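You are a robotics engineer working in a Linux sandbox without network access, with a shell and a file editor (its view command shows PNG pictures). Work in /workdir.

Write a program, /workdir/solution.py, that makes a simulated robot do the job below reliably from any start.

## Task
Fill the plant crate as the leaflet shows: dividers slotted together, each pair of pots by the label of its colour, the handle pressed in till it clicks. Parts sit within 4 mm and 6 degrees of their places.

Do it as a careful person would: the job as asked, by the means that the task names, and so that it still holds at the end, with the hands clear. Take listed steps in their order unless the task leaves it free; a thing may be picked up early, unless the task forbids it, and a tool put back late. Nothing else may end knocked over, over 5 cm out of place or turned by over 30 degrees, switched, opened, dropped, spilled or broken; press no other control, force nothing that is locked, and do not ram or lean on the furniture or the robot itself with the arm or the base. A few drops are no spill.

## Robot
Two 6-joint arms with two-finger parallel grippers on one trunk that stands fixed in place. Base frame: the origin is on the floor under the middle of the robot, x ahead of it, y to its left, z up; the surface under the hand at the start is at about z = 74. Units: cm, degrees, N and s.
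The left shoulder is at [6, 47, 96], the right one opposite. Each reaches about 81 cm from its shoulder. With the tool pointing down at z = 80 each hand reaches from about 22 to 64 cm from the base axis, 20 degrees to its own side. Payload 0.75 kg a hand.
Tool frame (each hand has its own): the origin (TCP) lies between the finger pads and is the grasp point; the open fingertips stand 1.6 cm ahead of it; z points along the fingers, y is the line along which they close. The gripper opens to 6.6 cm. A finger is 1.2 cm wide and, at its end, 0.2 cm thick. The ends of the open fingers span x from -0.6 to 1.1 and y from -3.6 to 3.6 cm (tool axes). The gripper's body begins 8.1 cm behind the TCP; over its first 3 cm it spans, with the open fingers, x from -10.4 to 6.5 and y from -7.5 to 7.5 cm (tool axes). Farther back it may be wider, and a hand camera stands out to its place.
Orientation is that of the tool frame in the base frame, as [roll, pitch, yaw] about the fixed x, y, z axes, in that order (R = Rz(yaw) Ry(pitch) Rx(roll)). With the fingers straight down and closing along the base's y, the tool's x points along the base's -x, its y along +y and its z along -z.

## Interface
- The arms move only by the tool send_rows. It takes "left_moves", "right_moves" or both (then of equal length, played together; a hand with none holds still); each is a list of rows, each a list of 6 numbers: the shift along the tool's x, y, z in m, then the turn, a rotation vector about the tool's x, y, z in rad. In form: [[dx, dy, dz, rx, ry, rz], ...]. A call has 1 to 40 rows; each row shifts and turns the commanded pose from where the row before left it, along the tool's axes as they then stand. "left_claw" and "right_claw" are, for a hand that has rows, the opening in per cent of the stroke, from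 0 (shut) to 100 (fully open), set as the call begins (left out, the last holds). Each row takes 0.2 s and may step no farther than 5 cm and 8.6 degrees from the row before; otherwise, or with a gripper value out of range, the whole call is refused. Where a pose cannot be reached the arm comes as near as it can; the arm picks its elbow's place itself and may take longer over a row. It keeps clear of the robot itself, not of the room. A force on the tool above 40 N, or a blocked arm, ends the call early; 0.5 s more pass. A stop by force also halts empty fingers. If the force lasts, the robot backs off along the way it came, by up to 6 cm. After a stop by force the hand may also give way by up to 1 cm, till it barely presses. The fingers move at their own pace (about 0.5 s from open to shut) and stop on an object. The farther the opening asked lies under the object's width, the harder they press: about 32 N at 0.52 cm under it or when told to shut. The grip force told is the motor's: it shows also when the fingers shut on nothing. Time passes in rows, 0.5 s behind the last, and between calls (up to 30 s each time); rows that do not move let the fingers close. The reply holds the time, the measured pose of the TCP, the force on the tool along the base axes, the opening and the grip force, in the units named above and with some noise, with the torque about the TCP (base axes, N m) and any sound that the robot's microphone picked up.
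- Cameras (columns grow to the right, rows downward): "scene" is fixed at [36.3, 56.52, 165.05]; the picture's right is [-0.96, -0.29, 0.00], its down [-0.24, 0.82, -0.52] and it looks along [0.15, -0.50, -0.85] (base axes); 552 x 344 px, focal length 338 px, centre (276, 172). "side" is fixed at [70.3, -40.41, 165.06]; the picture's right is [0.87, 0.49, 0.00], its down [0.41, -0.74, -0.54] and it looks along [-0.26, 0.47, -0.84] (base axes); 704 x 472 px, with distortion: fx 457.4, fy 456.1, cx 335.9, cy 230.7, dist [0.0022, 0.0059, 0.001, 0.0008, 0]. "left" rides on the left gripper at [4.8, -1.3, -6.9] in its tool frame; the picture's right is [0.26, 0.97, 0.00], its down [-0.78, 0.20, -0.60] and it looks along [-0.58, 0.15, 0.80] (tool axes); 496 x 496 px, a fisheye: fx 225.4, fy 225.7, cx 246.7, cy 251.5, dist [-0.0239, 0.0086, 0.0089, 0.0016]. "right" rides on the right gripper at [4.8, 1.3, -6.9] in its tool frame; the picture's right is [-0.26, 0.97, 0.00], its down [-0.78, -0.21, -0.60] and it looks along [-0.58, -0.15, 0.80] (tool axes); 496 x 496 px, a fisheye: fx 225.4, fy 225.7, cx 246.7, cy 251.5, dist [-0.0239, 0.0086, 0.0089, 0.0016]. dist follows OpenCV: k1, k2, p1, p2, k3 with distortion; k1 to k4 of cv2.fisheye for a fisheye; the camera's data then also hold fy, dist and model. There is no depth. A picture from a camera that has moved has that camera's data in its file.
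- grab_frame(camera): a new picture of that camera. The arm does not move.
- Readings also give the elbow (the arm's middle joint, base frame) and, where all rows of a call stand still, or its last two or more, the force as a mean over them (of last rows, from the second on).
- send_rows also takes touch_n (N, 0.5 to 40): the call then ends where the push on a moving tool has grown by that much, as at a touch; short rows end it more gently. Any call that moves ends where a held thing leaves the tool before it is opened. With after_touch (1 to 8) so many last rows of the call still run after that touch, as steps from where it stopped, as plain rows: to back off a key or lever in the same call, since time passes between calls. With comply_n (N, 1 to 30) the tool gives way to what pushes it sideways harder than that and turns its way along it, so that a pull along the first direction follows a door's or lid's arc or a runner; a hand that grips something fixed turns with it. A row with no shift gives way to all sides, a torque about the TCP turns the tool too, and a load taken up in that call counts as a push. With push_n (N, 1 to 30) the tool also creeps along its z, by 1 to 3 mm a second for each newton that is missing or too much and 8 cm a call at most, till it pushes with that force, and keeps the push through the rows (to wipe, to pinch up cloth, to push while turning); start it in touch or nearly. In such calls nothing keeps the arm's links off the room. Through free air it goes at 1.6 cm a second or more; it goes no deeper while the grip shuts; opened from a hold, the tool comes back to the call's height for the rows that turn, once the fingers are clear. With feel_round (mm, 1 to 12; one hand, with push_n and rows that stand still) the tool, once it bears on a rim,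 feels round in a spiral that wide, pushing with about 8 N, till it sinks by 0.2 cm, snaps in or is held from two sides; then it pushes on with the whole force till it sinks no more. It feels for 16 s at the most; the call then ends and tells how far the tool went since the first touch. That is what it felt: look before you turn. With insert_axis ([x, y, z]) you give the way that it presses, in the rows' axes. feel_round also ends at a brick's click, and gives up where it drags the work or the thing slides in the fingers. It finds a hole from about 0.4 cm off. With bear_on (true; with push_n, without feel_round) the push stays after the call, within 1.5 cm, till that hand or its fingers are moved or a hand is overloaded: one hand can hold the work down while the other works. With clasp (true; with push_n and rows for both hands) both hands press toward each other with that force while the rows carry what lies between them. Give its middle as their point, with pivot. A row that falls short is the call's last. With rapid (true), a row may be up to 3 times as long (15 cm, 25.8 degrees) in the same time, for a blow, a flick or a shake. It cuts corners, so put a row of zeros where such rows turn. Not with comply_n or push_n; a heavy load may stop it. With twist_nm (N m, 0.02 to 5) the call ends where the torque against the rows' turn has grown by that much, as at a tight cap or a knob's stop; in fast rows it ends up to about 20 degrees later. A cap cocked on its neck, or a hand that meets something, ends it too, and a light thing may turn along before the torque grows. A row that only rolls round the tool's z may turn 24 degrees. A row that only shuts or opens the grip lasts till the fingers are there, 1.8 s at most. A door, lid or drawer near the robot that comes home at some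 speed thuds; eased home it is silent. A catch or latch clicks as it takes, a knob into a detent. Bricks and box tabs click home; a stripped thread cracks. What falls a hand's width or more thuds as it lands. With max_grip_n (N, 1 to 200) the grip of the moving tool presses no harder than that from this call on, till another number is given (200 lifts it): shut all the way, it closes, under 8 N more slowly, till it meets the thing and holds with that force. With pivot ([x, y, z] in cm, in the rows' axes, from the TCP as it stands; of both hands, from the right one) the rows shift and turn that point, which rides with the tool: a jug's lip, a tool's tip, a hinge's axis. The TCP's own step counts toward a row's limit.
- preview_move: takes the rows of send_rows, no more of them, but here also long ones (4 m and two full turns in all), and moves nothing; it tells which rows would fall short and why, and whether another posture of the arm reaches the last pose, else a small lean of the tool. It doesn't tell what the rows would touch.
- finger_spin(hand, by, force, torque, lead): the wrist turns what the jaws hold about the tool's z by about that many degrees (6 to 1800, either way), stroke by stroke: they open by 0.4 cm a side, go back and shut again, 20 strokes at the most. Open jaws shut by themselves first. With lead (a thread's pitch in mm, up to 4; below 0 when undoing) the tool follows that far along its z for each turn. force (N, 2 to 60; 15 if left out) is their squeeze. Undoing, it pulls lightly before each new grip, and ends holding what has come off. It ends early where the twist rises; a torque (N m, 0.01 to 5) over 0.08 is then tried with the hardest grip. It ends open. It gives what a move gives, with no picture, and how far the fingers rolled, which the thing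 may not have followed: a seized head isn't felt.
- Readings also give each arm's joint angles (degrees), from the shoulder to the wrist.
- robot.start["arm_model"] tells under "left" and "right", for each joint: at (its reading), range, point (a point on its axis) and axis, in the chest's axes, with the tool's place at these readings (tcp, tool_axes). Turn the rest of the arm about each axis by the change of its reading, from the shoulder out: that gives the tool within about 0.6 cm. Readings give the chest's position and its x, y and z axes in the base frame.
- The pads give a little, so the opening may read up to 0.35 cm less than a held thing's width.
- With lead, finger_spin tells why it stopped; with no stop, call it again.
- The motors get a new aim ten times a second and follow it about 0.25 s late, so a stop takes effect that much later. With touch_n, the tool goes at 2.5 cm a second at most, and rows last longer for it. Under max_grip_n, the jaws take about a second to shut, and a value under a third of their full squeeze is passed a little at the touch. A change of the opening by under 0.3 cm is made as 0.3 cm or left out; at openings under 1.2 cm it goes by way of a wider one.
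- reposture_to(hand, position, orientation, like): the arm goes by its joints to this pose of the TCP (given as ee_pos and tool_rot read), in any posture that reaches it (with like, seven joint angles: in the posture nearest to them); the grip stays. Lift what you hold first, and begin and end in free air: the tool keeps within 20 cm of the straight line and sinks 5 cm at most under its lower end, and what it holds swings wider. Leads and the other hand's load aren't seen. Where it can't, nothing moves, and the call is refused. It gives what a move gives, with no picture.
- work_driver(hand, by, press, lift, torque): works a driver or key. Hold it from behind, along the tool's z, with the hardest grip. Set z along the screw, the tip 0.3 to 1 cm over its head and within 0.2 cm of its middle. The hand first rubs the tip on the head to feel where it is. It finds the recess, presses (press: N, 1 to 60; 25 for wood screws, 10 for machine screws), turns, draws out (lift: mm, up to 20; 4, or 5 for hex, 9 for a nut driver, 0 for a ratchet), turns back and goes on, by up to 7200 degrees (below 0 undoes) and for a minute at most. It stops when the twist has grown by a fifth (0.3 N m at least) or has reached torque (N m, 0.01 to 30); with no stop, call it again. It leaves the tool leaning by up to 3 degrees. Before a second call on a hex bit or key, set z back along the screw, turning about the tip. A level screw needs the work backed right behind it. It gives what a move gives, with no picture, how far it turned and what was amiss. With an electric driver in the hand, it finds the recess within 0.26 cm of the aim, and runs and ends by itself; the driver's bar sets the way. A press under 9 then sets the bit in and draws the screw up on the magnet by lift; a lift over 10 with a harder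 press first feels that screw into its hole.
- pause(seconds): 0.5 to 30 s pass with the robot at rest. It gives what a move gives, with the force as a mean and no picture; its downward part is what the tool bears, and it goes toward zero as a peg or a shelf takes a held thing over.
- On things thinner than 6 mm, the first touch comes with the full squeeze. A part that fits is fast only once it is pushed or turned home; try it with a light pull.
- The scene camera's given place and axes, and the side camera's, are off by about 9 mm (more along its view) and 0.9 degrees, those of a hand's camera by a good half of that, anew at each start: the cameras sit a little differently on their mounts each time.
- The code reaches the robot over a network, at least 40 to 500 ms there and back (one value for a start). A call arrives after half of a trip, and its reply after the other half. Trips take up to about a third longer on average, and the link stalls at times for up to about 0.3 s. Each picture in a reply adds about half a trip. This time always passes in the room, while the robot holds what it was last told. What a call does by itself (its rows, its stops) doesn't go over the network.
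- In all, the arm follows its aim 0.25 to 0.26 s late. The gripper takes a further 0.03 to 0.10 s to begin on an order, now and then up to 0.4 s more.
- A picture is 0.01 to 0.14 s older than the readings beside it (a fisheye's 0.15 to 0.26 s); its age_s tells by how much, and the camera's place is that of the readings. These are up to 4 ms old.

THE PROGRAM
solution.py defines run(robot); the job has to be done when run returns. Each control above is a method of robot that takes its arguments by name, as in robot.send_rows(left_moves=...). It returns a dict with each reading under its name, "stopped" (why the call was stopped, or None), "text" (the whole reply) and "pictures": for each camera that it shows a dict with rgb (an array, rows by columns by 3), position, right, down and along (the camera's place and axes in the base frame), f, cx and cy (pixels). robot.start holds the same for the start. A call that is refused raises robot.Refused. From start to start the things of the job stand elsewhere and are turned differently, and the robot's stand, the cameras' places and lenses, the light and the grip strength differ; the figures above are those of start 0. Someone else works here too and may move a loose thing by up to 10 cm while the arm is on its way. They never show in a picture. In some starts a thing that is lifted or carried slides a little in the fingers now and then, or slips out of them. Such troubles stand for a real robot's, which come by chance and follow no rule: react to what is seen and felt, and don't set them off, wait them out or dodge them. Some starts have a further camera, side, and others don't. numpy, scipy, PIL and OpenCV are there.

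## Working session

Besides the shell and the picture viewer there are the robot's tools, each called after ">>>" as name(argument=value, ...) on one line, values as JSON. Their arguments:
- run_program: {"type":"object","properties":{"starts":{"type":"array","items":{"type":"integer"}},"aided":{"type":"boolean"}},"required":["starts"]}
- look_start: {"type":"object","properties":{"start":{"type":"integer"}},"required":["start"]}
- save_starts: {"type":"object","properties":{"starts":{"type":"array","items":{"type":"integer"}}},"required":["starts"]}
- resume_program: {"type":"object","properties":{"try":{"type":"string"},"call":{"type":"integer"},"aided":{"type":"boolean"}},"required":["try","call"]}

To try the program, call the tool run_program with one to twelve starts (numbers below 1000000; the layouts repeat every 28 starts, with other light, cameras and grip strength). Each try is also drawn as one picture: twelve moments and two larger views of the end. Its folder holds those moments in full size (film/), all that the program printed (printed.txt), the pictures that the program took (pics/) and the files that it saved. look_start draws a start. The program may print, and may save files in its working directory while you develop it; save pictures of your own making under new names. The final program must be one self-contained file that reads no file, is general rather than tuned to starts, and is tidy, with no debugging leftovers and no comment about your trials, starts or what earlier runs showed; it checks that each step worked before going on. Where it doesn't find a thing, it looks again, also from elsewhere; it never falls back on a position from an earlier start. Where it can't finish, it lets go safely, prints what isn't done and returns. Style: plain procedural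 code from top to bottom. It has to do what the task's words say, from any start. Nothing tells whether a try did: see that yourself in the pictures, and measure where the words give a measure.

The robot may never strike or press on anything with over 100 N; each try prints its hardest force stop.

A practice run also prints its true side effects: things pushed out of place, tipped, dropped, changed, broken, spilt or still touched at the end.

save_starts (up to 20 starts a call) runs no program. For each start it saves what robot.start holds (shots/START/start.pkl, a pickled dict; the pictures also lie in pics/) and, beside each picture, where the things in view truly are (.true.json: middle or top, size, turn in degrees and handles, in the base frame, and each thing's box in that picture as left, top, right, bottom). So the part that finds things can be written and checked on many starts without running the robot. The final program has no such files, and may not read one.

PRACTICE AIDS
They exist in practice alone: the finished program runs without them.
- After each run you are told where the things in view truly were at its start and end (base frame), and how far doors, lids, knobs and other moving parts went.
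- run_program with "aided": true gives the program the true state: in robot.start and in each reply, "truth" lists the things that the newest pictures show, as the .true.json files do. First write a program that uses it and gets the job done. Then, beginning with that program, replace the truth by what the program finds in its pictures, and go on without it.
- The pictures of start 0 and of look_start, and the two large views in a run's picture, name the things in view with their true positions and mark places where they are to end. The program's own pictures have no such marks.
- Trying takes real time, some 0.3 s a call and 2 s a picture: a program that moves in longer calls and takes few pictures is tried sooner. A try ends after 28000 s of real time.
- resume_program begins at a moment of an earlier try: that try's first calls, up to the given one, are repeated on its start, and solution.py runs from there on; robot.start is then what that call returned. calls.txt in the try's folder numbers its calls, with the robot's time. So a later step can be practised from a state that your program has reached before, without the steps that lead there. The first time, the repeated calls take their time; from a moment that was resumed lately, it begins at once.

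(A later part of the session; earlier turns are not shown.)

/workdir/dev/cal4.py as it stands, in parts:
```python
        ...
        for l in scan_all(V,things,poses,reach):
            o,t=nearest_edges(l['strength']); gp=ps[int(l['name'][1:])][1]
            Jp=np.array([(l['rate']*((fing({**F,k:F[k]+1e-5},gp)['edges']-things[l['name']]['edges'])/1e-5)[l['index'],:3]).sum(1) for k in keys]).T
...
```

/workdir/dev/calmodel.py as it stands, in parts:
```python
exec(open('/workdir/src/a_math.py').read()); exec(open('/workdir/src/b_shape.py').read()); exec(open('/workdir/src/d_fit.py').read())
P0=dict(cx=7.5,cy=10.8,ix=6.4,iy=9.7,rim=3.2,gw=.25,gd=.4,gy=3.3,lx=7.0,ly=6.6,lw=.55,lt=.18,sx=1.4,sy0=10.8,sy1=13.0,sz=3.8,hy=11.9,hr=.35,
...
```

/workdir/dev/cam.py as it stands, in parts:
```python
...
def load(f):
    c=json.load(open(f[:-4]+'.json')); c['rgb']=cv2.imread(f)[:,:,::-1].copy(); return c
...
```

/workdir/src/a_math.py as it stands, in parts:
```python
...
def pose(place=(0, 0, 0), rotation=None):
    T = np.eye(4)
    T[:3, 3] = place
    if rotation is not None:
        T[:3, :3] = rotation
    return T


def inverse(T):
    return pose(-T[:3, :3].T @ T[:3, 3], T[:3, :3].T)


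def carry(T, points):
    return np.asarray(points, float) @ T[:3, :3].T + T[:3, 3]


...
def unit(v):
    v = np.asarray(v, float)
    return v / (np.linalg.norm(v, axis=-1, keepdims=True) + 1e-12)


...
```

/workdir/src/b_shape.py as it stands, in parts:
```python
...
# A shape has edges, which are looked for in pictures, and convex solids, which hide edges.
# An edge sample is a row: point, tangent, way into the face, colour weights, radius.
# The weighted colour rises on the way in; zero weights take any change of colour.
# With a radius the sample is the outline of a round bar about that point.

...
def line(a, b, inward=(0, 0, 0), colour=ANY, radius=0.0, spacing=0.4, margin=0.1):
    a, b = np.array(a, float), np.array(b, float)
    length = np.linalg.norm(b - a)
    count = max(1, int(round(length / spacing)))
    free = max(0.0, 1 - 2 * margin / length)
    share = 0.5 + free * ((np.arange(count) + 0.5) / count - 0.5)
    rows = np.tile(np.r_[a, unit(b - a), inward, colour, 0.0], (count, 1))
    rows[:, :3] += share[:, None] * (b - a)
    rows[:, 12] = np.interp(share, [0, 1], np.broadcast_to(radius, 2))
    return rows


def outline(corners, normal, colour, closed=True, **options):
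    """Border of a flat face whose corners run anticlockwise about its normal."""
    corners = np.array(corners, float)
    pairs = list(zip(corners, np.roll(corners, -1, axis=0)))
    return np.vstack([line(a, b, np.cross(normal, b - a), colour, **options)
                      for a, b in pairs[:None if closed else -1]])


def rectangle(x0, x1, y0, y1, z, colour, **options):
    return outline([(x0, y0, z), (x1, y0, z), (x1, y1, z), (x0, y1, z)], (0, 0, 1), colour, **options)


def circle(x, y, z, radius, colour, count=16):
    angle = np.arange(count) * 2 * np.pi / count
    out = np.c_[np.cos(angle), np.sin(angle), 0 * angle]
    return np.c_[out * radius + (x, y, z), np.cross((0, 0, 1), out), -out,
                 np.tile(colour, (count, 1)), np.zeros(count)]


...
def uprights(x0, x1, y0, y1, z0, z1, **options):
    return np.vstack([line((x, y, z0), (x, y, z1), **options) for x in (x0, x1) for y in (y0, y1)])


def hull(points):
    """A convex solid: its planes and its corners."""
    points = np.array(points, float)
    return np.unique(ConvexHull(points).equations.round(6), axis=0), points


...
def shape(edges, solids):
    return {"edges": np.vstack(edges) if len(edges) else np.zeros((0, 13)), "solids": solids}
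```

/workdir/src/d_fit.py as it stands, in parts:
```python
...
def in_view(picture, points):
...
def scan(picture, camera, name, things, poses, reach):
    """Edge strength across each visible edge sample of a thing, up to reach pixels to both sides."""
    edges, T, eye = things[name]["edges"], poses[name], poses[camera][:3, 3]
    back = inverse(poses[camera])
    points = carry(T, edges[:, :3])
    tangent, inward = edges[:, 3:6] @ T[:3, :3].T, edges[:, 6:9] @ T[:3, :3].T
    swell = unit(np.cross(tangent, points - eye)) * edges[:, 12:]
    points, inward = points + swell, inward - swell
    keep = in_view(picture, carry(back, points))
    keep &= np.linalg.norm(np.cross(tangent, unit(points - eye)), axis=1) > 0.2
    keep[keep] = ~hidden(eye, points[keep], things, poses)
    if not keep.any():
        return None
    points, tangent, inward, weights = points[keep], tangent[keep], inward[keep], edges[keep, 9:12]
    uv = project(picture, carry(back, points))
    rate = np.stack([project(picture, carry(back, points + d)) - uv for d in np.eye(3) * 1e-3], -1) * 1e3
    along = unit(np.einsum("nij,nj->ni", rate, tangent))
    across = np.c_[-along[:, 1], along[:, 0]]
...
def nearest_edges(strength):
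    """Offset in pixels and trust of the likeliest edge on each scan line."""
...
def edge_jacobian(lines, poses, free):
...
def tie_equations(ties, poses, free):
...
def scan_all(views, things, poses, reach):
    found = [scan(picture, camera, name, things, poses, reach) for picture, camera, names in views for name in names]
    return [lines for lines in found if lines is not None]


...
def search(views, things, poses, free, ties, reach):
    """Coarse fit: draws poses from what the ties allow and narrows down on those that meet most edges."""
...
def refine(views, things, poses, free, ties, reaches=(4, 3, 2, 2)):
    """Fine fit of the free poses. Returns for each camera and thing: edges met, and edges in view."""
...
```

```bash
cd /workdir; head -108 runs/010_start12/printed.txt | sed 's/  */ /g'
```

```text
A0 [ 1.1 -2.3 4.5] [ 0.2 -0.3 -0.4] e [ 0.1 0.2 -1.2 -0.2 1.0 -0.3] q [ 58.4 41.6 64.9 -11.3 67.5 61.8] [ 1.1 -2.5 4.3]
A1 [ 0.5 -0.9 1.8] [ 0.3 -0.2 -0.4] e [ 0.1 0.3 -0.9 -0.3 0.8 -0.4] q [ 58.3 41.6 65.4 -11.4 67.2 61.7] [ 3.1 -5.6 4.2]
A2 [ 1.4 -0.9 3.0] [ 0.4 -0.2 -0.4] e [ 0.1 0.3 -1.2 -0.2 1.0 -0.5] q [ 58.3 41.6 65.2 -11.3 67.4 61.6] [ 2.0 -3.8 4.1]
A3 [ 0.2 0.2 1.5] [ 0.5 -0.1 -0.4] e [ 0.1 0.4 -1.0 -0.2 1.0 -0.4] q [ 58.3 41.6 65.5 -11.3 67.3 61.7] [ 4.0 -6.2 3.6]
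A4 [ 1.4 -0.4 3.3] [ 0.4 -0.2 -0.4] e [ 0.0 0.5 -1.5 -0.2 1.2 -0.5] q [ 58.2 41.6 65.2 -11.3 67.4 61.6] [ 3.4 -6.0 4.3]
A5 [ 1.0 -0.4 2.2] [ 0.4 -0.2 -0.4] e [ 0.2 0.6 -1.4 -0.2 1.0 -0.3] q [ 58.3 41.6 65.4 -11.3 67.2 61.7] [ 2.8 -6.3 4.4]
A6 [ 0.1 1.7 -0.6] [ 0.7 -0.0 -0.3] e [ 0.1 0.5 -0.9 -0.3 0.9 -0.3] q [ 58.2 41.5 66.0 -11.4 67.0 61.7] [ 4.5 -7.5 3.4]
A7 [ 1.1 1.2 1.1] [ 0.5 -0.1 -0.4] e [ 0.1 0.6 -1.4 -0.2 1.1 -0.4] q [ 58.2 41.5 65.7 -11.3 67.1 61.6] [ 4.0 -6.6 3.3]
D0 [ 1.1 1.4 0.7] [ 0.5 -0.1 -0.4] e [ 0.1 0.5 -1.4 -0.2 1.3 -0.5] q [ 58.2 41.5 65.8 -11.3 67.1 61.6] [ 1.9 -3.2 3.9]
D1 [ 1.6 1.2 -1.0] [ 0.4 -0.2 -0.4] e [ 0.1 0.4 -1.2 -0.3 1.0 -0.4] q [ 58.2 41.5 66.1 -11.4 66.6 61.7] [ 2.8 -5.9 3.2]
D2 [ 1.2 1.4 -1.9] [ 0.4 -0.2 -0.4] e [ 0.1 0.3 -1.2 -0.3 1.1 -0.5] q [ 58.2 41.5 66.2 -11.4 66.5 61.7] [-0.3 0.6 2.9]
D3 [ 1.5 1.0 -2.2] [ 0.3 -0.2 -0.3] e [ 0.0 0.3 -1.3 -0.2 1.1 -0.5] q [ 58.1 41.6 66.2 -11.4 66.3 61.7] [ 2.1 -4.1 4.5]
D4 [ 1.7 1.0 -2.9] [ 0.2 -0.3 -0.4] e [ 0.0 0.2 -1.2 -0.2 1.1 -0.5] q [ 58.1 41.6 66.4 -11.4 66.1 61.8] [ 1.5 -2.2 4.2]
D5 [ 1.7 1.0 -3.8] [ 0.2 -0.3 -0.3] e [ 0.0 0.2 -1.3 -0.3 1.1 -0.4] q [ 58.1 41.7 66.4 -11.5 65.9 61.9] [ 0.0 -0.6 4.7]
D6 [ 2.0 0.7 -4.6] [ 0.2 -0.3 -0.3] e [ 0.0 0.1 -1.4 -0.3 1.2 -0.4] q [ 58.1 41.7 66.4 -11.5 65.8 61.9] [ 0.7 -1.7 4.5]
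D7 [ 1.5 1.5 -7.4] [ 0.2 -0.3 -0.3] e [ 0.0 0.1 -1.1 -0.3 1.0 -0.3] q [ 58.1 41.9 66.8 -11.5 65.4 62.1] [ 1.3 -4.3 4.7]
D8 [ 1.6 1.4 -8.2] [ 0.2 -0.3 -0.3] e [ 0.0 0.0 -1.2 -0.2 1.1 -0.3] q [ 58.1 41.9 66.8 -11.5 65.3 62.1] [ 1.0 -1.7 5.2]
D9 [ 1.6 1.2 -9.2] [ 0.2 -0.3 -0.4] e [ 0.0 0.0 -1.2 -0.3 1.1 -0.4] q [ 58.1 42.0 66.9 -11.6 65.1 62.1] [ 1.1 -1.6 4.9]
D10 [ 1.8 0.9 -10.5] [ 0.2 -0.4 -0.3] e [ 0.1 -0.0 -1.2 -0.3 1.1 -0.4] q [ 58.2 42.1 66.9 -11.6 64.9 62.1] [ 2.6 -2.2 4.7]
D11 [ 1.5 1.2 -12.0] [ 0.2 -0.3 -0.4] e [ 0.1 -0.0 -1.0 -0.3 1.0 -0.4] q [ 58.2 42.2 67.2 -11.6 64.6 62.2] [ 2.2 -2.2 4.8]
wait [ 0.9 2.1 -14.4] [ 0.4 -0.2 -0.3] e [ 0.1 0.1 -0.9 -0.3 1.0 -0.4] q [ 58.2 42.3 67.3 -11.6 64.6 62.2] [ 0.2 1.0 3.6]
wait [ 1.1 2.3 -15.6] [ 0.5 -0.2 -0.4] e [ 0.1 0.2 -0.8 -0.3 0.9 -0.4] q [ 58.2 42.4 67.4 -11.6 64.5 62.2] [-1.7 3.3 3.3]
wait [ 0.8 2.5 -16.8] [ 0.6 -0.2 -0.4] e [ 0.1 0.3 -0.8 -0.4 0.9 -0.4] q [ 58.2 42.5 67.4 -11.7 64.5 62.2] [-2.0 2.9 0.9]
U0 [ 0.8 2.5 -16.9] [ 0.6 -0.1 -0.4] e [ 0.1 0.4 -0.7 -0.4 0.6 -0.3] q [ 58.2 42.5 67.4 -11.7 64.5 62.2] [-0.6 1.0 1.6]
U1 [ 0.6 2.9 -17.1] [ 0.7 -0.1 -0.3] e [ 0.1 0.6 -0.6 -0.4 0.5 -0.2] q [ 58.2 42.5 67.4 -11.7 64.6 62.2] [-2.3 3.2 -0.3]
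U2 [ 0.1 4.1 -17.0] [ 1.0 0.1 -0.3] e [ 0.1 0.7 -0.5 -0.5 0.6 -0.2] q [ 58.2 42.5 67.4 -11.7 65.0 62.2] [-2.7 7.0 -1.8]
U3 [ -0.2 4.6 -16.9] [ 1.2 0.2 -0.2] e [ 0.1 0.9 -0.3 -0.5 0.5 -0.1] q [ 58.2 42.5 67.4 -11.7 65.2 62.2] [-3.7 8.1 -1.3]
U4 [ -0.1 4.8 -16.7] [ 1.2 0.2 -0.2] e [ 0.1 1.0 -0.3 -0.5 0.3 -0.1] q [ 58.2 42.5 67.3 -11.7 65.3 62.2] [-2.6 4.5 -2.6]
U5 [ -0.7 5.5 -16.5] [ 1.5 0.3 -0.2] e [ 0.1 1.2 -0.2 -0.5 0.4 -0.0] q [ 58.2 42.5 67.3 -11.7 65.6 62.2] [-1.1 1.1 -2.8]
U6 [ -0.9 6.0 -16.2] [ 1.7 0.4 -0.2] e [ 0.1 1.3 -0.1 -0.6 0.4 -0.1] q [ 58.2 42.5 67.3 -11.7 65.9 62.1] [-4.2 6.2 -4.6]
U7 [ -0.9 5.9 -14.7] [ 1.8 0.5 -0.1] e [ 0.1 1.5 -0.3 -0.5 0.6 -0.1] q [ 58.2 42.5 66.9 -11.6 66.4 62.0] [-4.4 7.3 -4.3]
U8 [ -1.1 6.2 -14.0] [ 1.8 0.5 -0.1] e [ 0.1 1.6 -0.2 -0.5 0.5 -0.0] q [ 58.2 42.5 66.9 -11.6 66.5 62.0] [ 0.4 0.3 -3.5]
U9 [ -1.4 6.7 -13.1] [ 2.1 0.7 -0.2] e [ 0.1 1.6 -0.1 -0.5 0.6 0.0] q [ 58.2 42.4 66.8 -11.6 66.9 62.0] [-2.7 5.8 -5.4]
U10 [ -1.0 6.2 -11.6] [ 2.0 0.7 -0.2] e [ 0.1 1.8 -0.3 -0.5 0.5 -0.0] q [ 58.2 42.4 66.5 -11.5 67.1 61.9] [ 1.1 -1.6 -4.0]
U11 [ -1.5 6.8 -10.9] [ 2.2 0.8 -0.2] e [ 0.1 1.9 -0.2 -0.5 0.6 0.1] q [ 58.2 42.4 66.4 -11.5 67.5 61.9] [-3.2 5.0 -5.7]
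U12 [-0.9 5.9 -8.4] [ 2.2 0.7 -0.2] e [ 0.1 2.0 -0.6 -0.5 0.7 -0.1] q [ 58.2 42.4 65.9 -11.5 67.9 61.7] [-2.9 5.0 -6.0]
U13 [-1.3 6.1 -7.6] [ 2.3 0.8 -0.1] e [ 0.1 2.1 -0.4 -0.5 0.7 -0.0] q [ 58.2 42.3 65.9 -11.5 68.1 61.7] [-2.0 3.1 -5.5]
J1+ [-1.5 6.0 -7.0] [ 2.2 0.8 -0.2] e [ 0.1 2.1 -0.5 -0.5 0.7 -0.0] q [ 58.2 42.3 65.8 -11.5 68.1 61.7] [ 1.1 -1.2 -5.1]
J1+ [-1.4 5.8 -6.6] [ 2.2 0.7 -0.2] e [ 0.0 2.1 -0.5 -0.5 0.8 -0.0] q [ 58.2 42.3 65.8 -11.5 68.2 61.7] [ 0.9 -1.6 -3.7]
J1+ [-1.1 5.4 -6.4] [ 2.1 0.7 -0.2] e [-0.0 2.0 -0.6 -0.4 0.8 -0.0] q [ 58.2 42.2 65.7 -11.4 68.2 61.7] [ 0.1 1.4 -4.0]
J1+ [-1.5 5.1 -6.1] [ 2.1 0.7 -0.2] e [ 0.1 2.0 -0.6 -0.4 0.8 -0.0] q [ 58.3 42.2 65.7 -11.4 68.2 61.7] [ 4.3 -5.2 -3.8]
J1+ [-1.6 4.9 -5.8] [ 2.1 0.7 -0.2] e [ 0.0 2.0 -0.6 -0.4 0.8 -0.0] q [ 58.3 42.2 65.7 -11.4 68.2 61.7] [-1.8 4.2 -5.2]
J1+ [-2.1 4.4 -5.5] [ 2.0 0.7 -0.3] e [ 0.1 2.0 -0.6 -0.4 0.8 -0.0] q [ 58.4 42.2 65.7 -11.4 68.2 61.7] [ 2.7 -2.2 -5.2]
J1+ [-2.4 4.0 -5.1] [ 2.0 0.6 -0.3] e [ 0.0 1.9 -0.7 -0.4 0.8 -0.0] q [ 58.4 42.1 65.6 -11.4 68.2 61.7] [ 0.4 0.5 -4.5]
J1+ [-2.5 3.9 -4.4] [ 2.0 0.6 -0.3] e [-0.0 1.9 -0.7 -0.4 0.8 -0.0] q [ 58.4 42.1 65.6 -11.4 68.2 61.7] [ 0.5 -0.4 -4.7]
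J1+ [-2.5 3.7 -4.0] [ 1.9 0.6 -0.3] e [-0.1 1.9 -0.7 -0.4 0.8 -0.0] q [ 58.4 42.1 65.6 -11.4 68.2 61.7] [ 1.5 -0.7 -4.4]
J1+ [-2.8 3.2 -3.8] [ 1.9 0.6 -0.3] e [ 0.0 1.9 -0.7 -0.4 0.8 0.1] q [ 58.5 42.1 65.6 -11.4 68.2 61.8] [-1.1 2.1 -5.3]
J1+ [-2.8 3.0 -3.5] [ 1.8 0.6 -0.3] e [-0.0 1.9 -0.8 -0.4 0.8 0.1] q [ 58.5 42.1 65.5 -11.4 68.3 61.8] [-0.5 1.0 -4.1]
J1+ [-3.2 2.6 -3.0] [ 1.8 0.5 -0.3] e [ 0.0 1.8 -0.8 -0.4 0.8 0.2] q [ 58.6 42.0 65.5 -11.4 68.3 61.9] [ 2.9 -5.4 -3.6]
J1- [-3.3 2.5 -2.8] [ 1.8 0.5 -0.3] e [ 0.1 1.8 -0.8 -0.4 0.8 0.2] q [ 58.6 42.0 65.5 -11.4 68.3 61.9] [ 3.6 -4.4 -3.5]
J1- [-3.3 2.5 -2.6] [ 1.8 0.5 -0.3] e [ 0.1 1.8 -0.8 -0.4 0.8 0.2] q [ 58.6 42.0 65.5 -11.4 68.3 61.9] [ 3.9 -6.6 -2.8]
J1- [-3.3 2.5 -2.5] [ 1.8 0.5 -0.3] e [ 0.1 1.8 -0.8 -0.4 0.8 0.2] q [ 58.6 42.0 65.5 -11.4 68.3 61.9] [ 3.8 -8.1 -2.8]
J1- [-3.3 2.5 -2.3] [ 1.7 0.5 -0.3] e [ 0.2 1.7 -0.8 -0.4 0.8 0.2] q [ 58.6 41.9 65.5 -11.4 68.3 61.9] [ 3.3 -5.9 -3.0]
J1- [-3.3 2.5 -2.1] [ 1.7 0.5 -0.3] e [ 0.2 1.7 -0.8 -0.4 0.8 0.2] q [ 58.6 41.9 65.5 -11.4 68.3 61.9] [ 4.2 -6.6 -2.9]
J1- [-3.3 2.6 -2.0] [ 1.7 0.5 -0.3] e [ 0.3 1.7 -0.8 -0.4 0.8 0.2] q [ 58.6 41.9 65.5 -11.4 68.3 61.9] [ 5.5 -9.3 -1.9]
J1- [-3.3 2.7 -1.9] [ 1.7 0.5 -0.2] e [ 0.3 1.7 -0.7 -0.4 0.8 0.2] q [ 58.6 41.9 65.6 -11.4 68.3 61.9] [ 5.1 -10.0 -1.5]
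J1- [-3.2 2.7 -1.7] [ 1.7 0.5 -0.2] e [ 0.3 1.7 -0.7 -0.4 0.8 0.2] q [ 58.6 41.9 65.6 -11.4 68.3 61.9] [-1.7 0.7 -3.5]
J1- [-3.1 2.7 -1.4] [ 1.7 0.5 -0.2] e [ 0.3 1.6 -0.8 -0.4 0.8 0.2] q [ 58.5 41.8 65.5 -11.4 68.3 61.9] [-1.0 0.0 -4.1]
J1- [-2.6 2.8 -1.2] [ 1.7 0.5 -0.2] e [ 0.3 1.6 -0.8 -0.4 0.8 0.1] q [ 58.5 41.8 65.5 -11.4 68.3 61.8] [ 0.1 -0.6 -3.6]
J1- [-2.5 2.8 -1.0] [ 1.6 0.4 -0.3] e [ 0.3 1.6 -0.8 -0.4 0.8 0.1] q [ 58.4 41.8 65.5 -11.4 68.3 61.8] [ 0.6 -0.9 -2.2]
J1- [-1.7 3.4 -1.0] [ 1.6 0.4 -0.3] e [ 0.3 1.6 -0.8 -0.4 0.8 -0.0] q [ 58.4 41.8 65.5 -11.4 68.3 61.7] [ 5.0 -9.4 -2.3]
J1- [-1.7 3.5 -0.9] [ 1.6 0.4 -0.3] e [ 0.3 1.6 -0.8 -0.4 0.8 -0.0] q [ 58.4 41.8 65.5 -11.4 68.3 61.7] [ 4.4 -9.6 -2.3]
J1- [-1.2 3.9 -0.8] [ 1.6 0.4 -0.3] e [ 0.3 1.6 -0.8 -0.4 0.8 -0.0] q [ 58.3 41.8 65.5 -11.4 68.3 61.7] [ 5.2 -8.1 -1.1]
J5+ [-1.0 4.0 -0.5] [ 1.6 0.4 -0.3] e [ 0.3 1.5 -0.8 -0.4 0.8 -0.0] q [ 58.3 41.7 65.5 -11.4 68.3 61.7] [ 4.8 -8.0 -1.2]
J5+ [-1.5 4.5 -1.3] [ 1.7 0.5 -0.2] e [ 0.3 1.5 -0.6 -0.4 0.7 -0.0] q [ 58.3 41.7 65.7 -11.4 68.3 61.7] [ 8.5 -15.0 0.5]
J5+ [-1.7 4.9 -1.3] [ 1.8 0.5 -0.0] e [ 0.3 1.5 -0.6 -0.4 0.7 0.1] q [ 58.3 41.7 65.7 -11.4 68.4 61.8] [-1.9 2.1 -3.5]
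J5+ [-1.6 4.8 -1.1] [ 1.7 0.5 0.1] e [ 0.3 1.5 -0.6 -0.4 0.6 0.2] q [ 58.3 41.7 65.7 -11.4 68.4 61.9] [ 6.4 -10.8 -1.7]
J5+ [-1.6 5.0 -1.1] [ 1.7 0.5 0.1] e [ 0.3 1.5 -0.6 -0.4 0.5 0.2] q [ 58.3 41.7 65.7 -11.4 68.4 61.9] [ 5.3 -9.8 -1.4]
J5+ [-1.5 5.1 -0.9] [ 1.8 0.5 0.1] e [ 0.3 1.5 -0.6 -0.4 0.3 0.2] q [ 58.3 41.7 65.7 -11.4 68.4 61.9] [ 5.2 -9.2 -1.9]
J5+ [-1.5 5.2 -0.9] [ 1.8 0.6 0.1] e [ 0.3 1.4 -0.5 -0.4 0.2 0.2] q [ 58.3 41.6 65.8 -11.4 68.4 61.9] [ 6.9 -10.9 -1.5]
J5+ [-2.3 7.0 -0.9] [ 2.2 1.0 0.0] e [ 0.2 1.4 -0.5 -0.2 0.7 -0.1] q [ 58.2 41.6 65.8 -11.2 68.9 61.6] [-3.6 5.4 -4.1]
J5+ [-2.2 7.0 -0.7] [ 2.2 1.0 0.0] e [ 0.1 1.4 -0.5 -0.1 0.7 -0.1] q [ 58.1 41.6 65.8 -11.1 69.0 61.6] [ 3.0 -5.2 -2.7]
J5+ [-2.2 7.0 -0.5] [ 2.2 1.0 0.0] e [ 0.1 1.4 -0.5 -0.1 0.6 -0.1] q [ 58.1 41.6 65.8 -11.1 69.0 61.6] [ 3.5 -5.1 -2.6]
J5- [-2.2 7.0 -0.4] [ 2.1 1.0 0.0] e [ 0.1 1.4 -0.5 -0.1 0.7 -0.1] q [ 58.1 41.6 65.8 -11.1 69.0 61.6] [ 1.4 -5.1 -1.4]
J5- [-2.4 7.0 -0.4] [ 2.1 1.0 0.0] e [ 0.1 1.4 -0.5 -0.1 0.8 -0.1] q [ 58.1 41.6 65.8 -11.1 69.0 61.6] [ 1.7 -4.1 -1.1]
J5- [-2.4 7.0 -0.2] [ 2.1 1.0 0.0] e [ 0.1 1.3 -0.5 -0.1 0.8 -0.1] q [ 58.1 41.5 65.8 -11.1 69.0 61.6] [-4.7 7.8 -3.5]
J5- [-1.5 6.1 0.3] [ 1.8 0.8 -0.0] e [ 0.1 1.3 -0.6 -0.1 0.7 -0.1] q [ 58.1 41.5 65.7 -11.1 68.7 61.6] [ 5.8 -10.0 -0.3]
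J5- [-1.4 6.1 0.4] [ 1.8 0.8 -0.0] e [ 0.1 1.3 -0.6 -0.1 0.8 -0.1] q [ 58.1 41.5 65.7 -11.1 68.7 61.6] [ 2.5 -5.4 -1.4]
J5- [-1.4 6.1 0.6] [ 1.8 0.8 -0.0] e [ 0.1 1.3 -0.6 -0.1 0.8 -0.1] q [ 58.1 41.5 65.7 -11.1 68.7 61.6] [-1.9 2.0 -3.0]
J5- [-1.3 5.9 0.8] [ 1.8 0.8 -0.0] e [ 0.1 1.3 -0.6 -0.1 0.9 -0.1] q [ 58.1 41.5 65.7 -11.1 68.7 61.6] [-1.8 2.9 -2.3]
J5- [-1.2 5.7 1.1] [ 1.7 0.8 0.0] e [ 0.1 1.3 -0.6 -0.1 1.1 -0.1] q [ 58.1 41.5 65.7 -11.1 68.7 61.6] [-2.5 1.8 -1.7]
J5- [-0.5 4.3 1.3] [ 1.3 0.5 -0.0] e [ 0.1 1.3 -0.6 -0.1 0.7 -0.1] q [ 58.1 41.5 65.7 -11.1 68.2 61.6] [ 6.4 -12.4 0.4]
J5- [-0.5 4.4 1.4] [ 1.3 0.5 -0.0] e [ 0.1 1.3 -0.6 -0.1 0.8 -0.1] q [ 58.1 41.5 65.7 -11.1 68.2 61.6] [ 0.3 -1.5 -1.2]
J5- [-0.4 4.3 1.5] [ 1.3 0.5 -0.0] e [ 0.1 1.3 -0.6 -0.1 0.8 -0.1] q [ 58.1 41.5 65.7 -11.1 68.2 61.6] [ 1.6 -1.2 -1.1]
J5- [-0.4 4.3 1.7] [ 1.3 0.5 -0.0] e [ 0.1 1.2 -0.6 -0.1 0.9 -0.1] q [ 58.1 41.4 65.7 -11.1 68.2 61.6] [-3.9 6.4 -2.0]
J5- [-0.2 4.0 1.8] [ 1.2 0.5 -0.1] e [ 0.1 1.2 -0.7 -0.1 1.1 -0.1] q [ 58.1 41.4 65.6 -11.1 68.2 61.6] [-3.3 5.7 -2.6]
J5- [ 0.7 2.6 1.8] [ 0.8 0.2 -0.1] e [ 0.1 1.2 -0.7 -0.2 0.6 -0.1] q [ 58.1 41.4 65.6 -11.2 67.6 61.6] [ 5.6 -8.7 0.2]
J4+ [ 0.7 2.6 1.8] [ 0.7 0.2 -0.2] e [ 0.1 1.2 -0.6 -0.3 0.6 -0.1] q [ 58.1 41.4 65.7 -11.2 67.6 61.6] [ 0.3 -1.1 -1.8]
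J4+ [ 0.8 2.6 2.0] [ 0.7 0.2 -0.2] e [ 0.1 1.2 -0.6 -0.4 0.6 -0.1] q [ 58.1 41.4 65.7 -11.2 67.6 61.6] [ 0.9 -0.8 -0.7]
J4+ [ 0.7 2.4 2.1] [ 0.7 0.2 -0.1] e [ 0.1 1.2 -0.7 -0.5 0.6 -0.0] q [ 58.1 41.4 65.6 -11.2 67.6 61.7] [-0.6 1.9 -0.8]
J4+ [ 0.4 2.2 2.2] [ 0.7 0.2 0.0] e [ 0.2 1.2 -0.7 -0.6 0.6 0.1] q [ 58.2 41.4 65.6 -11.2 67.6 61.8] [ 4.3 -6.0 -0.1]
J4+ [-0.9 2.5 2.1] [ 0.8 0.4 0.1] e [ 0.2 1.2 -0.6 -0.5 0.8 0.1] q [ 58.2 41.4 65.7 -11.0 67.9 61.8] [-5.2 7.7 -2.8]
J4+ [-1.0 2.4 2.2] [ 0.8 0.5 0.1] e [ 0.2 1.2 -0.7 -0.6 0.8 0.1] q [ 58.2 41.4 65.6 -11.0 67.9 61.8] [ 1.2 -0.2 -1.2]
J4+ [-1.0 2.3 2.3] [ 0.8 0.5 0.1] e [ 0.2 1.2 -0.7 -0.7 0.8 0.1] q [ 58.2 41.4 65.6 -11.0 67.9 61.8] [ 1.7 -1.3 0.1]
J4+ [-1.0 2.2 2.4] [ 0.7 0.5 0.0] e [ 0.2 1.2 -0.7 -0.8 0.8 0.1] q [ 58.2 41.4 65.6 -11.0 67.9 61.8] [ 1.1 -2.0 -0.7]
J4- [-1.1 2.1 2.5] [ 0.7 0.4 0.0] e [ 0.2 1.2 -0.7 -0.7 0.8 0.1] q [ 58.2 41.4 65.6 -11.0 67.9 61.8] [ 1.4 -1.7 -0.3]
J4- [-1.1 2.1 2.6] [ 0.7 0.4 0.0] e [ 0.2 1.2 -0.7 -0.6 0.8 0.1] q [ 58.2 41.4 65.6 -11.0 67.9 61.8] [-0.7 0.4 -1.7]
J4- [-0.9 1.8 2.5] [ 0.7 0.4 0.0] e [ 0.2 1.2 -0.7 -0.5 0.8 0.1] q [ 58.2 41.4 65.6 -11.0 67.9 61.8] [-0.4 -0.2 -1.6]
J4- [-0.9 1.7 2.6] [ 0.7 0.4 0.0] e [ 0.2 1.1 -0.7 -0.3 0.8 0.1] q [ 58.2 41.3 65.6 -10.9 67.9 61.8] [-0.3 -1.5 -1.3]
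J4- [-0.8 1.7 2.7] [ 0.6 0.4 0.0] e [ 0.2 1.1 -0.7 -0.2 0.8 0.1] q [ 58.2 41.3 65.6 -10.9 67.9 61.8] [ 0.7 -0.4 -0.2]
J4- [-0.2 2.2 3.1] [ 0.8 0.2 0.1] e [ 0.2 1.1 -0.7 -0.4 0.8 0.2] q [ 58.2 41.3 65.6 -11.2 67.9 61.9] [ 1.5 -1.0 0.0]
J4- [-0.1 2.2 3.2] [ 0.8 0.2 0.1] e [ 0.2 1.1 -0.7 -0.3 0.8 0.2] q [ 58.2 41.3 65.6 -11.2 67.9 61.9] [ 0.0 0.1 -1.3]
J4- [ 0.0 2.1 3.3] [ 0.7 0.2 0.0] e [ 0.2 1.1 -0.8 -0.2 0.8 0.2] q [ 58.2 41.3 65.5 -11.2 67.9 61.9] [ 0.4 0.5 -0.8]
J4- [ 0.1 2.1 3.5] [ 0.7 0.1 0.0] e [ 0.2 1.1 -0.8 -0.1 0.8 0.2] q [ 58.2 41.3 65.5 -11.2 67.9 61.9] [-0.8 0.6 -1.3]
J4- [ 0.1 2.1 3.5] [ 0.7 0.1 0.0] e [ 0.2 1.1 -0.8 -0.0 0.8 0.2] q [ 58.2 41.3 65.5 -11.2 67.9 61.9] [ 5.3 -10.5 0.1]
J3+ [ 0.2 2.2 3.4] [ 0.7 0.1 0.0] e [ 0.2 1.1 -0.9 -0.0 0.8 0.2] q [ 58.2 41.3 65.6 -11.2 67.8 61.9] [ 7.2 -12.0 0.9]
J3+ [ 0.6 2.7 3.5] [ 0.8 -0.0 -0.0] e [ 0.2 1.1 -1.0 -0.2 0.8 0.2] q [ 58.2 41.3 65.6 -11.4 67.8 61.9] [ 2.5 -6.1 0.4]
J3+ [ 0.0 3.9 1.8] [ 1.1 0.1 0.0] e [ 0.2 1.1 -0.9 -0.2 0.8 0.2] q [ 58.2 41.3 65.9 -11.4 67.8 61.9] [ 7.3 -11.2 1.8]
```

```bash
cd /workdir/dev; python - <<'EOF'
import cam as C, cv2, numpy as np
ims=[]
for n,(u,v) in (('089_right',(361,186)),('072_left',(244,152)),('020_left',(195,340)),('091_right',(250,250))):
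    c=C.load(f'../runs/007_start12/pics/{n}.png'); r=45 if n[:3]!='091' else 120
    ims.append(cv2.resize(c['rgb'][v-r:v+r,u-r:u+r,::-1][::-1,::-1],(400,400),interpolation=cv2.INTER_CUBIC))
cv2.imwrite('m1.png',np.hstack(ims))
EOF
```

```text
(no output)
```

View /workdir/dev/m1.png

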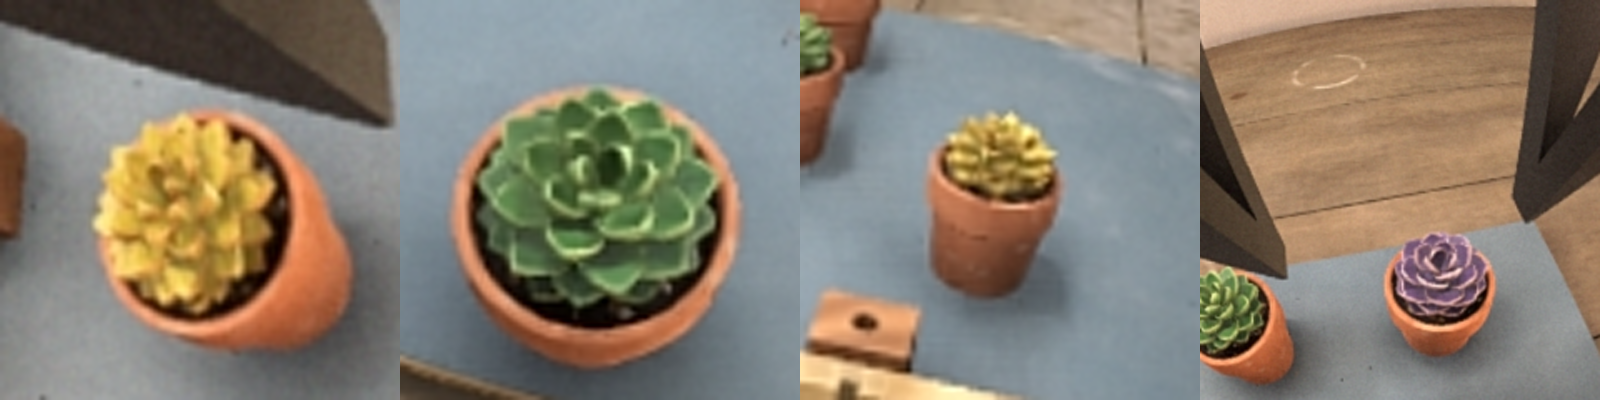

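```bash
cd /workdir; cat > src/c_parts.py <<'EOF'
# ---------------------------------------------------------------- the kit, each part in its own axes
# Board: origin in the middle of its top. Other parts: origin in the middle of their foot.
# x runs across a part, y along it, z up.

BOARD_TOP = 75.2
RACK_Y = 28.5
RIM = 3.25
FLOOR = 0.6
POT_RIM = 4.3
POT_RADIUS = 2.25
HANDLE_BAR = 12.6
ROWS = {"purple": 6.6, "green": 0.0, "yellow": -6.6}


def board_shape():
    edges, solids = [rectangle(-16, 16, -43, 43, 0, BLUE, spacing=1.5)], []
    blocks = [(-12, -10, 0, 10.5, 2.2)]
    blocks += [(-4.5, 6.5, y, 0.5, 1.3) for y in (-5, 5)] + [(11.8, 14.2, y, 1.2, 3.05) for y in (-11.9, 11.9)]
    for x0, x1, y, half, top in blocks:
        span = (x0, x1, RACK_Y + y - half, RACK_Y + y + half)
        edges += [rectangle(*span, top, BRIGHT), uprights(*span, 0.3, top)]
        solids.append(box(*span, 0, top))
    return shape(edges, solids)


def crate_shape():
    x, y, groove, deep = 6.41, 9.72, 0.26, 0.4
    half = [(-x, -y)]
    for at in (-3.3, 3.3):
        half += [(-x, at - groove), (-x - deep, at - groove), (-x - deep, at + groove), (-x, at + groove)]
    half += [(-x, y), (-groove, y), (-groove, y + deep), (groove, y + deep), (groove, y)]
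    edges = [rectangle(-7.52, 7.52, -10.83, 10.83, RIM, BRIGHT, spacing=0.5),
             outline([(s * a, s * b, RIM) for s in (1, -1) for a, b in half], (0, 0, 1), BRIGHT, spacing=0.5)]
    edges += [rectangle(6.78, 7.16, at - 0.54, at + 0.54, RIM, DARK) for at in ROWS.values()]
    solids = []
    for s in (1, -1):
        socket = (-1.4, 1.4, *sorted((s * 10.84, s * 13.03)))
        edges += [rectangle(*socket, 3.85, BRIGHT), circle(0, s * 11.92, 3.85, 0.35, DARK, 10)]
        solids += [box(*socket, 0, 3.85), box(s * x, s * 7.52, -10.83, 10.83, 0, RIM),
                   box(-7.52, 7.52, s * y, s * 10.83, 0, RIM)]
    return shape(edges, solids)


def plate(corners, thickness, pieces, colour):
    """A flat part from its outline in y and z; pieces are the boxes (y0, y1, z0, z1) that fill it."""
    edges = [outline([(x, y, z) for y, z in corners], (1, 0, 0), colour, spacing=0.25)
             for x in (-thickness / 2, thickness / 2)]
    edges += [line((-thickness / 2, y, z), (thickness / 2, y, z), spacing=0.1, margin=0.05) for y, z in corners]
    return shape(edges, [box(-thickness / 2, thickness / 2, *piece) for piece in pieces])


def divider_shape(half, notches, upward):
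    root, mouth = 1.3, 2.6 * upward
    comb = [(at + side * 0.25, z) for at in notches for side, z in ((-1, mouth), (-1, root), (1, root), (1, mouth))]
    corners = [(-half, mouth)] + comb + [(half, mouth), (half, 2.6 - mouth), (-half, 2.6 - mouth)]
    teeth = np.reshape([-half] + [at + side * 0.25 for at in notches for side in (-1, 1)] + [half], (-1, 2))
    return plate(corners, 0.4, [(-half, half, root, 2.6 - mouth)] + [(*tooth, 0, 2.6) for tooth in teeth], ANY)


def label_shape():
    half = [(0.5, 0), (0.5, 6.22), (2.1, 6.22), (2.1, 8.6)]
    return plate(half + [(-y, z) for y, z in half[::-1]], 0.29, [(-0.5, 0.5, 0, 6.3), (-2.1, 2.1, 6.22, 8.6)], ANY)


def handle_shape():
    edges = [bar((0, -3.7, HANDLE_BAR), (0, 3.7, HANDLE_BAR), 1.0, RED)]
    for s in (1, -1):
        edges += [bar((0, s * 11.9, 0.2), (0, s * 11.9, HANDLE_BAR - 2), 0.29, ANY),
                  bar((0, s * 4.5, HANDLE_BAR), (0, s * 9.9, HANDLE_BAR), 0.29, ANY)]
    return shape(edges, [box(-0.65, 0.65, -4, 4, HANDLE_BAR - 0.65, HANDLE_BAR + 0.65)])


def pot_shape(foot=1.65, waist=2.1, band=3.4, rim=POT_RIM, outer=POT_RADIUS, inner=1.95):
    sole = circle(0, 0, 0, foot, WARM, 24)
    sole[:, 6:9] = (0, 0, 1)
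    edges = [sole, bar((0, 0, 0.2), (0, 0, band), (foot + (waist - foot) * 0.2 / band, waist), WARM, spacing=0.3),
             bar((0, 0, band), (0, 0, rim), outer, WARM, spacing=0.25),
             circle(0, 0, rim, outer, WARM, 32), circle(0, 0, rim, inner, DARK, 32)]
    rings = lambda *levels: hull([p for z, radius in levels for p in circle(0, 0, z, radius, ANY, 10)[:, :3]])
    return shape(edges, [rings((0, foot - 0.05), (rim - 0.05, outer - 0.15)), rings((rim, 1.8), (5.3, 1.9), (6.1, 1.0))])


def fingers_shape(gap):
    """The fingers in the tool's axes; their solids are a little larger than they are."""
    edges, solids = [], [box(-10.4, 3, -7.5, 7.5, -14, -7.6)]
    for s in (1, -1):
        y = s * gap / 2
        edges += [line((0.775, y, 1.664), (-0.207, y, 1.664), (0, 0, -1), DARK, spacing=0.15, margin=0.15),
                  line((-0.207, y, 1.664), (-2.23, y + s * 0.557, -4), (1, 0, 0), DARK, spacing=0.3, margin=0.2),
                  line((0.775, y + s * 0.2, 1.664), (1.523, y + s * 1.756, -2), (0, -s, 0), DARK,
                       spacing=0.25, margin=0.2)]
        slices = ((-0.4, 1.0, 0.4, 1.85), (-1.5, 1.9, 2.0, -1.5), (-2.2, 2.6, 4.2, -3), (-2.4, 2.6, 4.2, -8.1))
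        solids.append(hull([(x, y + s * out, z) for x0, x1, thick, z in slices
                            for x in (x0, x1) for out in (-0.08, thick)]))
    return shape(edges, []), shape([], solids)


EOF
cat > dev/lib.py <<'EOF'
import glob,pickle,json,os,time
for _f in sorted(glob.glob('/workdir/src/[a-y]_*.py')): exec(compile(open(_f).read(),_f,'exec'))
np.set_printoptions(precision=2,suppress=True,linewidth=200)
def load(f):
    c=json.load(open(f[:-4]+'.json')); c['rgb']=cv2.imread(f)[:,:,::-1].copy(); return c
def cam_pose(c): return pose(c['position'],Rotation.from_matrix(np.array([c['right'],c['down'],c['along']]).T).as_matrix())
def truth(s):
    th={}
    for f in glob.glob(f'/workdir/shots/{s}/pics/*.true.json'):
        for t in json.load(open(f))['things']: th[(t['name'],tuple(t['centre']))]=t
    return list(th.values())
def start(s): return pickle.load(open(f'/workdir/shots/{s}/start.pkl','rb'))
def draw(pic,cam,things,poses,names=None,s=3):
    im=cv2.resize(pic['rgb'][:,:,::-1],None,fx=s,fy=s,interpolation=cv2.INTER_CUBIC)
    for n in names or things:
        if not len(things[n]['edges']): continue
        l=scan(pic,cam,n,things,poses,2)
        if l is None: continue
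        o,t=nearest_edges(l['strength'])
        for (u,v),oo,tt in zip(l['uv'],o,t):
            cv2.circle(im,(int((u+.5)*s*16-8),int((v+.5)*s*16-8)),int(7*s),(0,255,0) if abs(oo)<.9 and tt>.3 else (0,0,255),-1,cv2.LINE_AA,4)
    return im
EOF
cat > dev/cal5.py <<'EOF'
from lib import *
tr=truth(12); pots=[t['centre'] for t in tr if 'pup' in t['name']]
things={'board':board_shape(),'crate':crate_shape(),'fing':fingers_shape(6.6)[1]}
base={'board':pose((42.5,9.8,75.2)),'crate':pose((47,9.8,75.2))}
for i,p in enumerate(pots): base[f'p{i}']=pose((p[0],p[1],75.2))
PN=[f'p{i}' for i in range(6)]
P=dict(foot=1.65,waist=2.1,band=3.4,rim=4.3,outer=2.25,inner=1.95)
for n in PN: things[n]=pot_shape(**P)
mount={h:pose((4.77,s*-1.28,-6.95),Rotation.from_matrix([[s*.256,-.775,-.5775],[.9665,s*.205,s*.153],[0,-.5975,.802]]).as_matrix()) for h,s in(('left',1),('right',-1))}
V=[]
for n in ['005_left','007_left','010_left','018_left','020_left','023_left','072_left','075_left','079_right','081_right','084_right','086_right','089_right','091_right']:
    pic=load(f'../runs/007_start12/pics/{n}.png'); T=cam_pose(pic); M=mount[n[4:]]
    poses=dict(base,cam=T,fing=T@inverse(M)); ties=[tie('board','cam',inverse(base['board'])@T,.5,2.5,at=inverse(M)[:3,3])]
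    v=[(pic,'cam',['board','crate']+PN)]
    search(v,things,poses,['cam'],ties,30);search(v,things,poses,['cam'],ties,10); r=refine(v,things,poses,['cam'],ties)
    print(n,{k[1]:x for k,x in r.items()}); V.append((v,poses,ties))
keys=list(P)
for it in range(8):
    H=np.eye(6)*5;g=np.zeros(6);S=pot_shape(**P)
    for n in PN: things[n]=S
    D=[(pot_shape(**{**P,k:P[k]+1e-5})['edges']-S['edges'])/1e-5 for k in keys]
    for v,poses,ties in V:
        poses.update(base); free=['cam']+PN; t2=ties+[tie('board',n,inverse(base['board'])@base[n],(.04,.04,.001),.01) for n in PN]
        refine(v,things,poses,free,t2,(3,2))
        A,b=tie_equations(t2,poses,free); N=len(b); A=np.pad(A,(0,6)); b=np.pad(b,(0,6))
        for l in scan_all(v,things,poses,3):
            o,t=nearest_edges(l['strength']); Jp=np.zeros((len(o),6))
            if l['name'] in PN:
                e=S['edges'][l['index']]; sw=unit(np.cross(e[:,3:6],l['points']-poses['cam'][:3,3]))
                Jp=np.array([(l['rate']*(d[l['index'],:3]+sw*d[l['index'],12:])).sum(1) for d in D]).T
            J=np.c_[edge_jacobian(l,poses,free),Jp]; w=t/(1+(o/(1.5 if it<4 else .7))**2)**2; A+=J.T@(w[:,None]*J); b+=J.T@(w*o)
        Ai=np.linalg.inv(A[:N,:N]); H+=A[N:,N:]-A[N:,:N]@Ai@A[:N,N:]; g+=b[N:]-A[N:,:N]@Ai@b[:N]
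    for k,x in zip(keys,np.linalg.solve(H,g)): P[k]+=x
    print({k:round(float(x),2) for k,x in P.items()})
ims=[]
for i,(u,v) in ((12,(361,186)),(6,(244,152)),(4,(195,340)),(13,(215,185))):
    vv,poses,_=V[i]; im=draw(vv[0][0],'cam',things,poses,s=4); ims.append(im[4*v-180:4*v+180,4*u-180:4*u+180][::-1,::-1])
cv2.imwrite('m1.png',np.hstack(ims))
EOF
cd dev; python cal5.py | cut -c1-190
```

```text
005_left {'board': (139, 174), 'crate': (229, 229), 'p2': (33, 50), 'p4': (19, 27)}
007_left {'board': (136, 153), 'crate': (176, 176), 'p2': (29, 49)}
010_left {'board': (259, 322), 'crate': (208, 208)}
018_left {'board': (58, 63), 'crate': (287, 287), 'p0': (31, 60), 'p2': (9, 17), 'p3': (58, 88), 'p4': (63, 84)}
020_left {'board': (97, 100), 'crate': (344, 345), 'p0': (48, 71), 'p2': (49, 83), 'p3': (70, 88), 'p4': (63, 83), 'p5': (8, 9)}
023_left {'board': (231, 312), 'crate': (350, 367), 'p0': (41, 68), 'p3': (55, 88), 'p4': (64, 86), 'p5': (48, 88)}
072_left {'board': (168, 250), 'crate': (149, 162), 'p2': (51, 61)}
075_left {'board': (116, 183), 'crate': (136, 163), 'p2': (37, 59)}
079_right {'board': (16, 51), 'crate': (11, 12), 'p0': (50, 77), 'p1': (52, 66), 'p2': (13, 14), 'p3': (53, 84), 'p4': (49, 84), 'p5': (50, 84)}
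081_right {'board': (23, 23), 'crate': (58, 72), 'p1': (15, 22), 'p3': (52, 83), 'p4': (45, 63), 'p5': (28, 41)}
084_right {'board': (11, 17), 'crate': (64, 68), 'p0': (44, 64), 'p4': (45, 72)}
086_right {'board': (68, 78), 'crate': (217, 264), 'p2': (51, 68), 'p3': (58, 85), 'p4': (49, 64)}
089_right {'board': (22, 25), 'crate': (38, 52), 'p0': (53, 85), 'p3': (55, 84), 'p4': (39, 72), 'p5': (43, 68), 'p1': (2, 2)}
091_right {'board': (24, 30), 'crate': (6, 6), 'p0': (46, 65), 'p3': (49, 71), 'p4': (19, 36)}
{'foot': 1.65, 'waist': 2.25, 'band': 3.22, 'rim': 4.38, 'outer': 2.28, 'inner': 1.97}
{'foot': 1.65, 'waist': 2.31, 'band': 3.03, 'rim': 4.4, 'outer': 2.29, 'inner': 1.98}
{'foot': 1.64, 'waist': 2.33, 'band': 2.87, 'rim': 4.4, 'outer': 2.29, 'inner': 1.98}
{'foot': 1.64, 'waist': 2.33, 'band': 2.73, 'rim': 4.4, 'outer': 2.29, 'inner': 1.98}
{'foot': 1.64, 'waist': 2.32, 'band': 2.63, 'rim': 4.41, 'outer': 2.29, 'inner': 1.98}
{'foot': 1.63, 'waist': 2.32, 'band': 2.55, 'rim': 4.42, 'outer': 2.28, 'inner': 1.98}
{'foot': 1.63, 'waist': 2.31, 'band': 2.49, 'rim': 4.42, 'outer': 2.28, 'inner': 1.98}
{'foot': 1.63, 'waist': 2.3, 'band': 2.43, 'rim': 4.42, 'outer': 2.28, 'inner': 1.98}
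```

View /workdir/dev/m1.png

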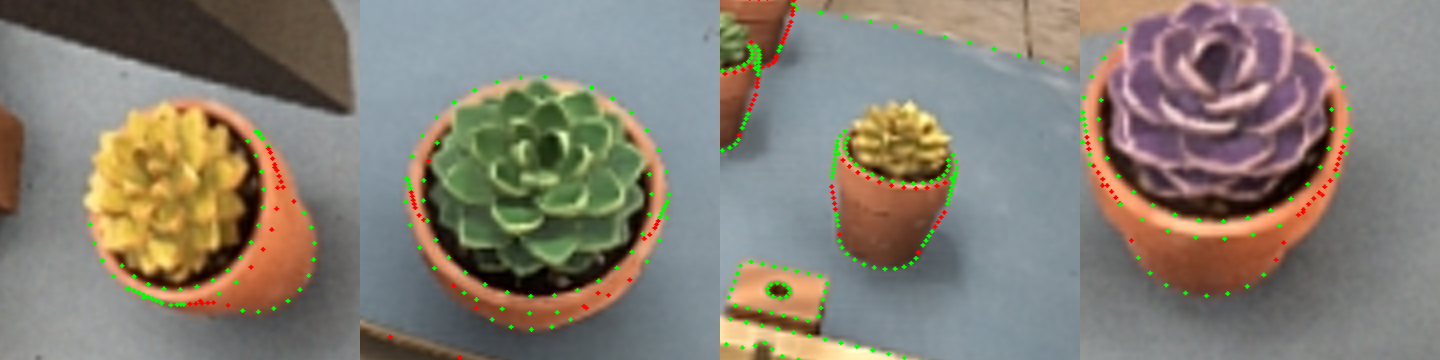

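```bash
cd /workdir; python - <<'EOF'
s=open('src/b_shape.py').read()
s=s.replace('''way into the face, colour weights, radius.''','''way into the face, colour weights, radius, flare.''')
s=s.replace('''# With a radius the sample is the outline of a round bar about that point.''','''# With a radius the sample is the outline of a round bar or cone about that point; its sign tells the side.''')
s=s.replace('''    rows = np.tile(np.r_[a, unit(b - a), inward, colour, 0.0], (count, 1))
    rows[:, :3] += share[:, None] * (b - a)
    rows[:, 12] = np.interp(share, [0, 1], np.broadcast_to(radius, 2))
''','''    radius = np.broadcast_to(radius, 2)
    rows = np.tile(np.r_[a, unit(b - a), inward, colour, 0.0, np.diff(np.abs(radius)) / length], (count, 1))
    rows[:, :3] += share[:, None] * (b - a)
    rows[:, 12] = np.interp(share, [0, 1], radius)
''')
s=s.replace("np.zeros(count)]","np.zeros((count, 2))]").replace("np.zeros((0, 13))","np.zeros((0, 14))")
open('src/b_shape.py','w').write(s)
s=open('src/d_fit.py').read()
s=s.replace('''    swell = unit(np.cross(tangent, points - eye)) * edges[:, 12:]
    points, inward = points + swell, inward - swell
    keep = in_view(picture, carry(back, points))
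''','''    radius, flare, ray = edges[:, 12:13], edges[:, 13:], points - eye
    aside = np.cross(tangent, ray)
    away = (flare * (tangent * ray).sum(1)[:, None] - np.abs(radius)) / np.linalg.norm(aside, axis=1)[:, None]
    out = away * np.cross(unit(aside), tangent) + np.sign(radius) * np.sqrt(np.maximum(1 - away ** 2, 0)) * unit(aside)
    points, inward, tangent = points + np.abs(radius) * out, inward - np.abs(radius) * out, tangent + flare * out
    keep = in_view(picture, carry(back, points)) & (np.abs(away[:, 0]) < 0.9)
''')
open('src/d_fit.py','w').write(s)
s=open('dev/cal5.py').read()
s=s.replace("e[:,3:6],l['points']-poses['cam'][:3,3]))","e[:,3:6],l['points']-poses['cam'][:3,3])); sw=unit(l['points']-carry(poses[l['name']],e[:,:3]))*np.sign(e[:,12:13])").replace("d[l['index'],12:]","d[l['index'],12:13]").replace("print(n,{k[1]:x for k,x in r.items()}); ","")
open('dev/cal5.py','w').write(s)
EOF
cd dev; python cal5.py | tail -3
```

```text
{'foot': 1.63, 'waist': 2.26, 'band': 3.38, 'rim': 4.43, 'outer': 2.26, 'inner': 1.98}
{'foot': 1.63, 'waist': 2.26, 'band': 3.38, 'rim': 4.43, 'outer': 2.26, 'inner': 1.98}
{'foot': 1.63, 'waist': 2.26, 'band': 3.38, 'rim': 4.43, 'outer': 2.26, 'inner': 1.98}
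```

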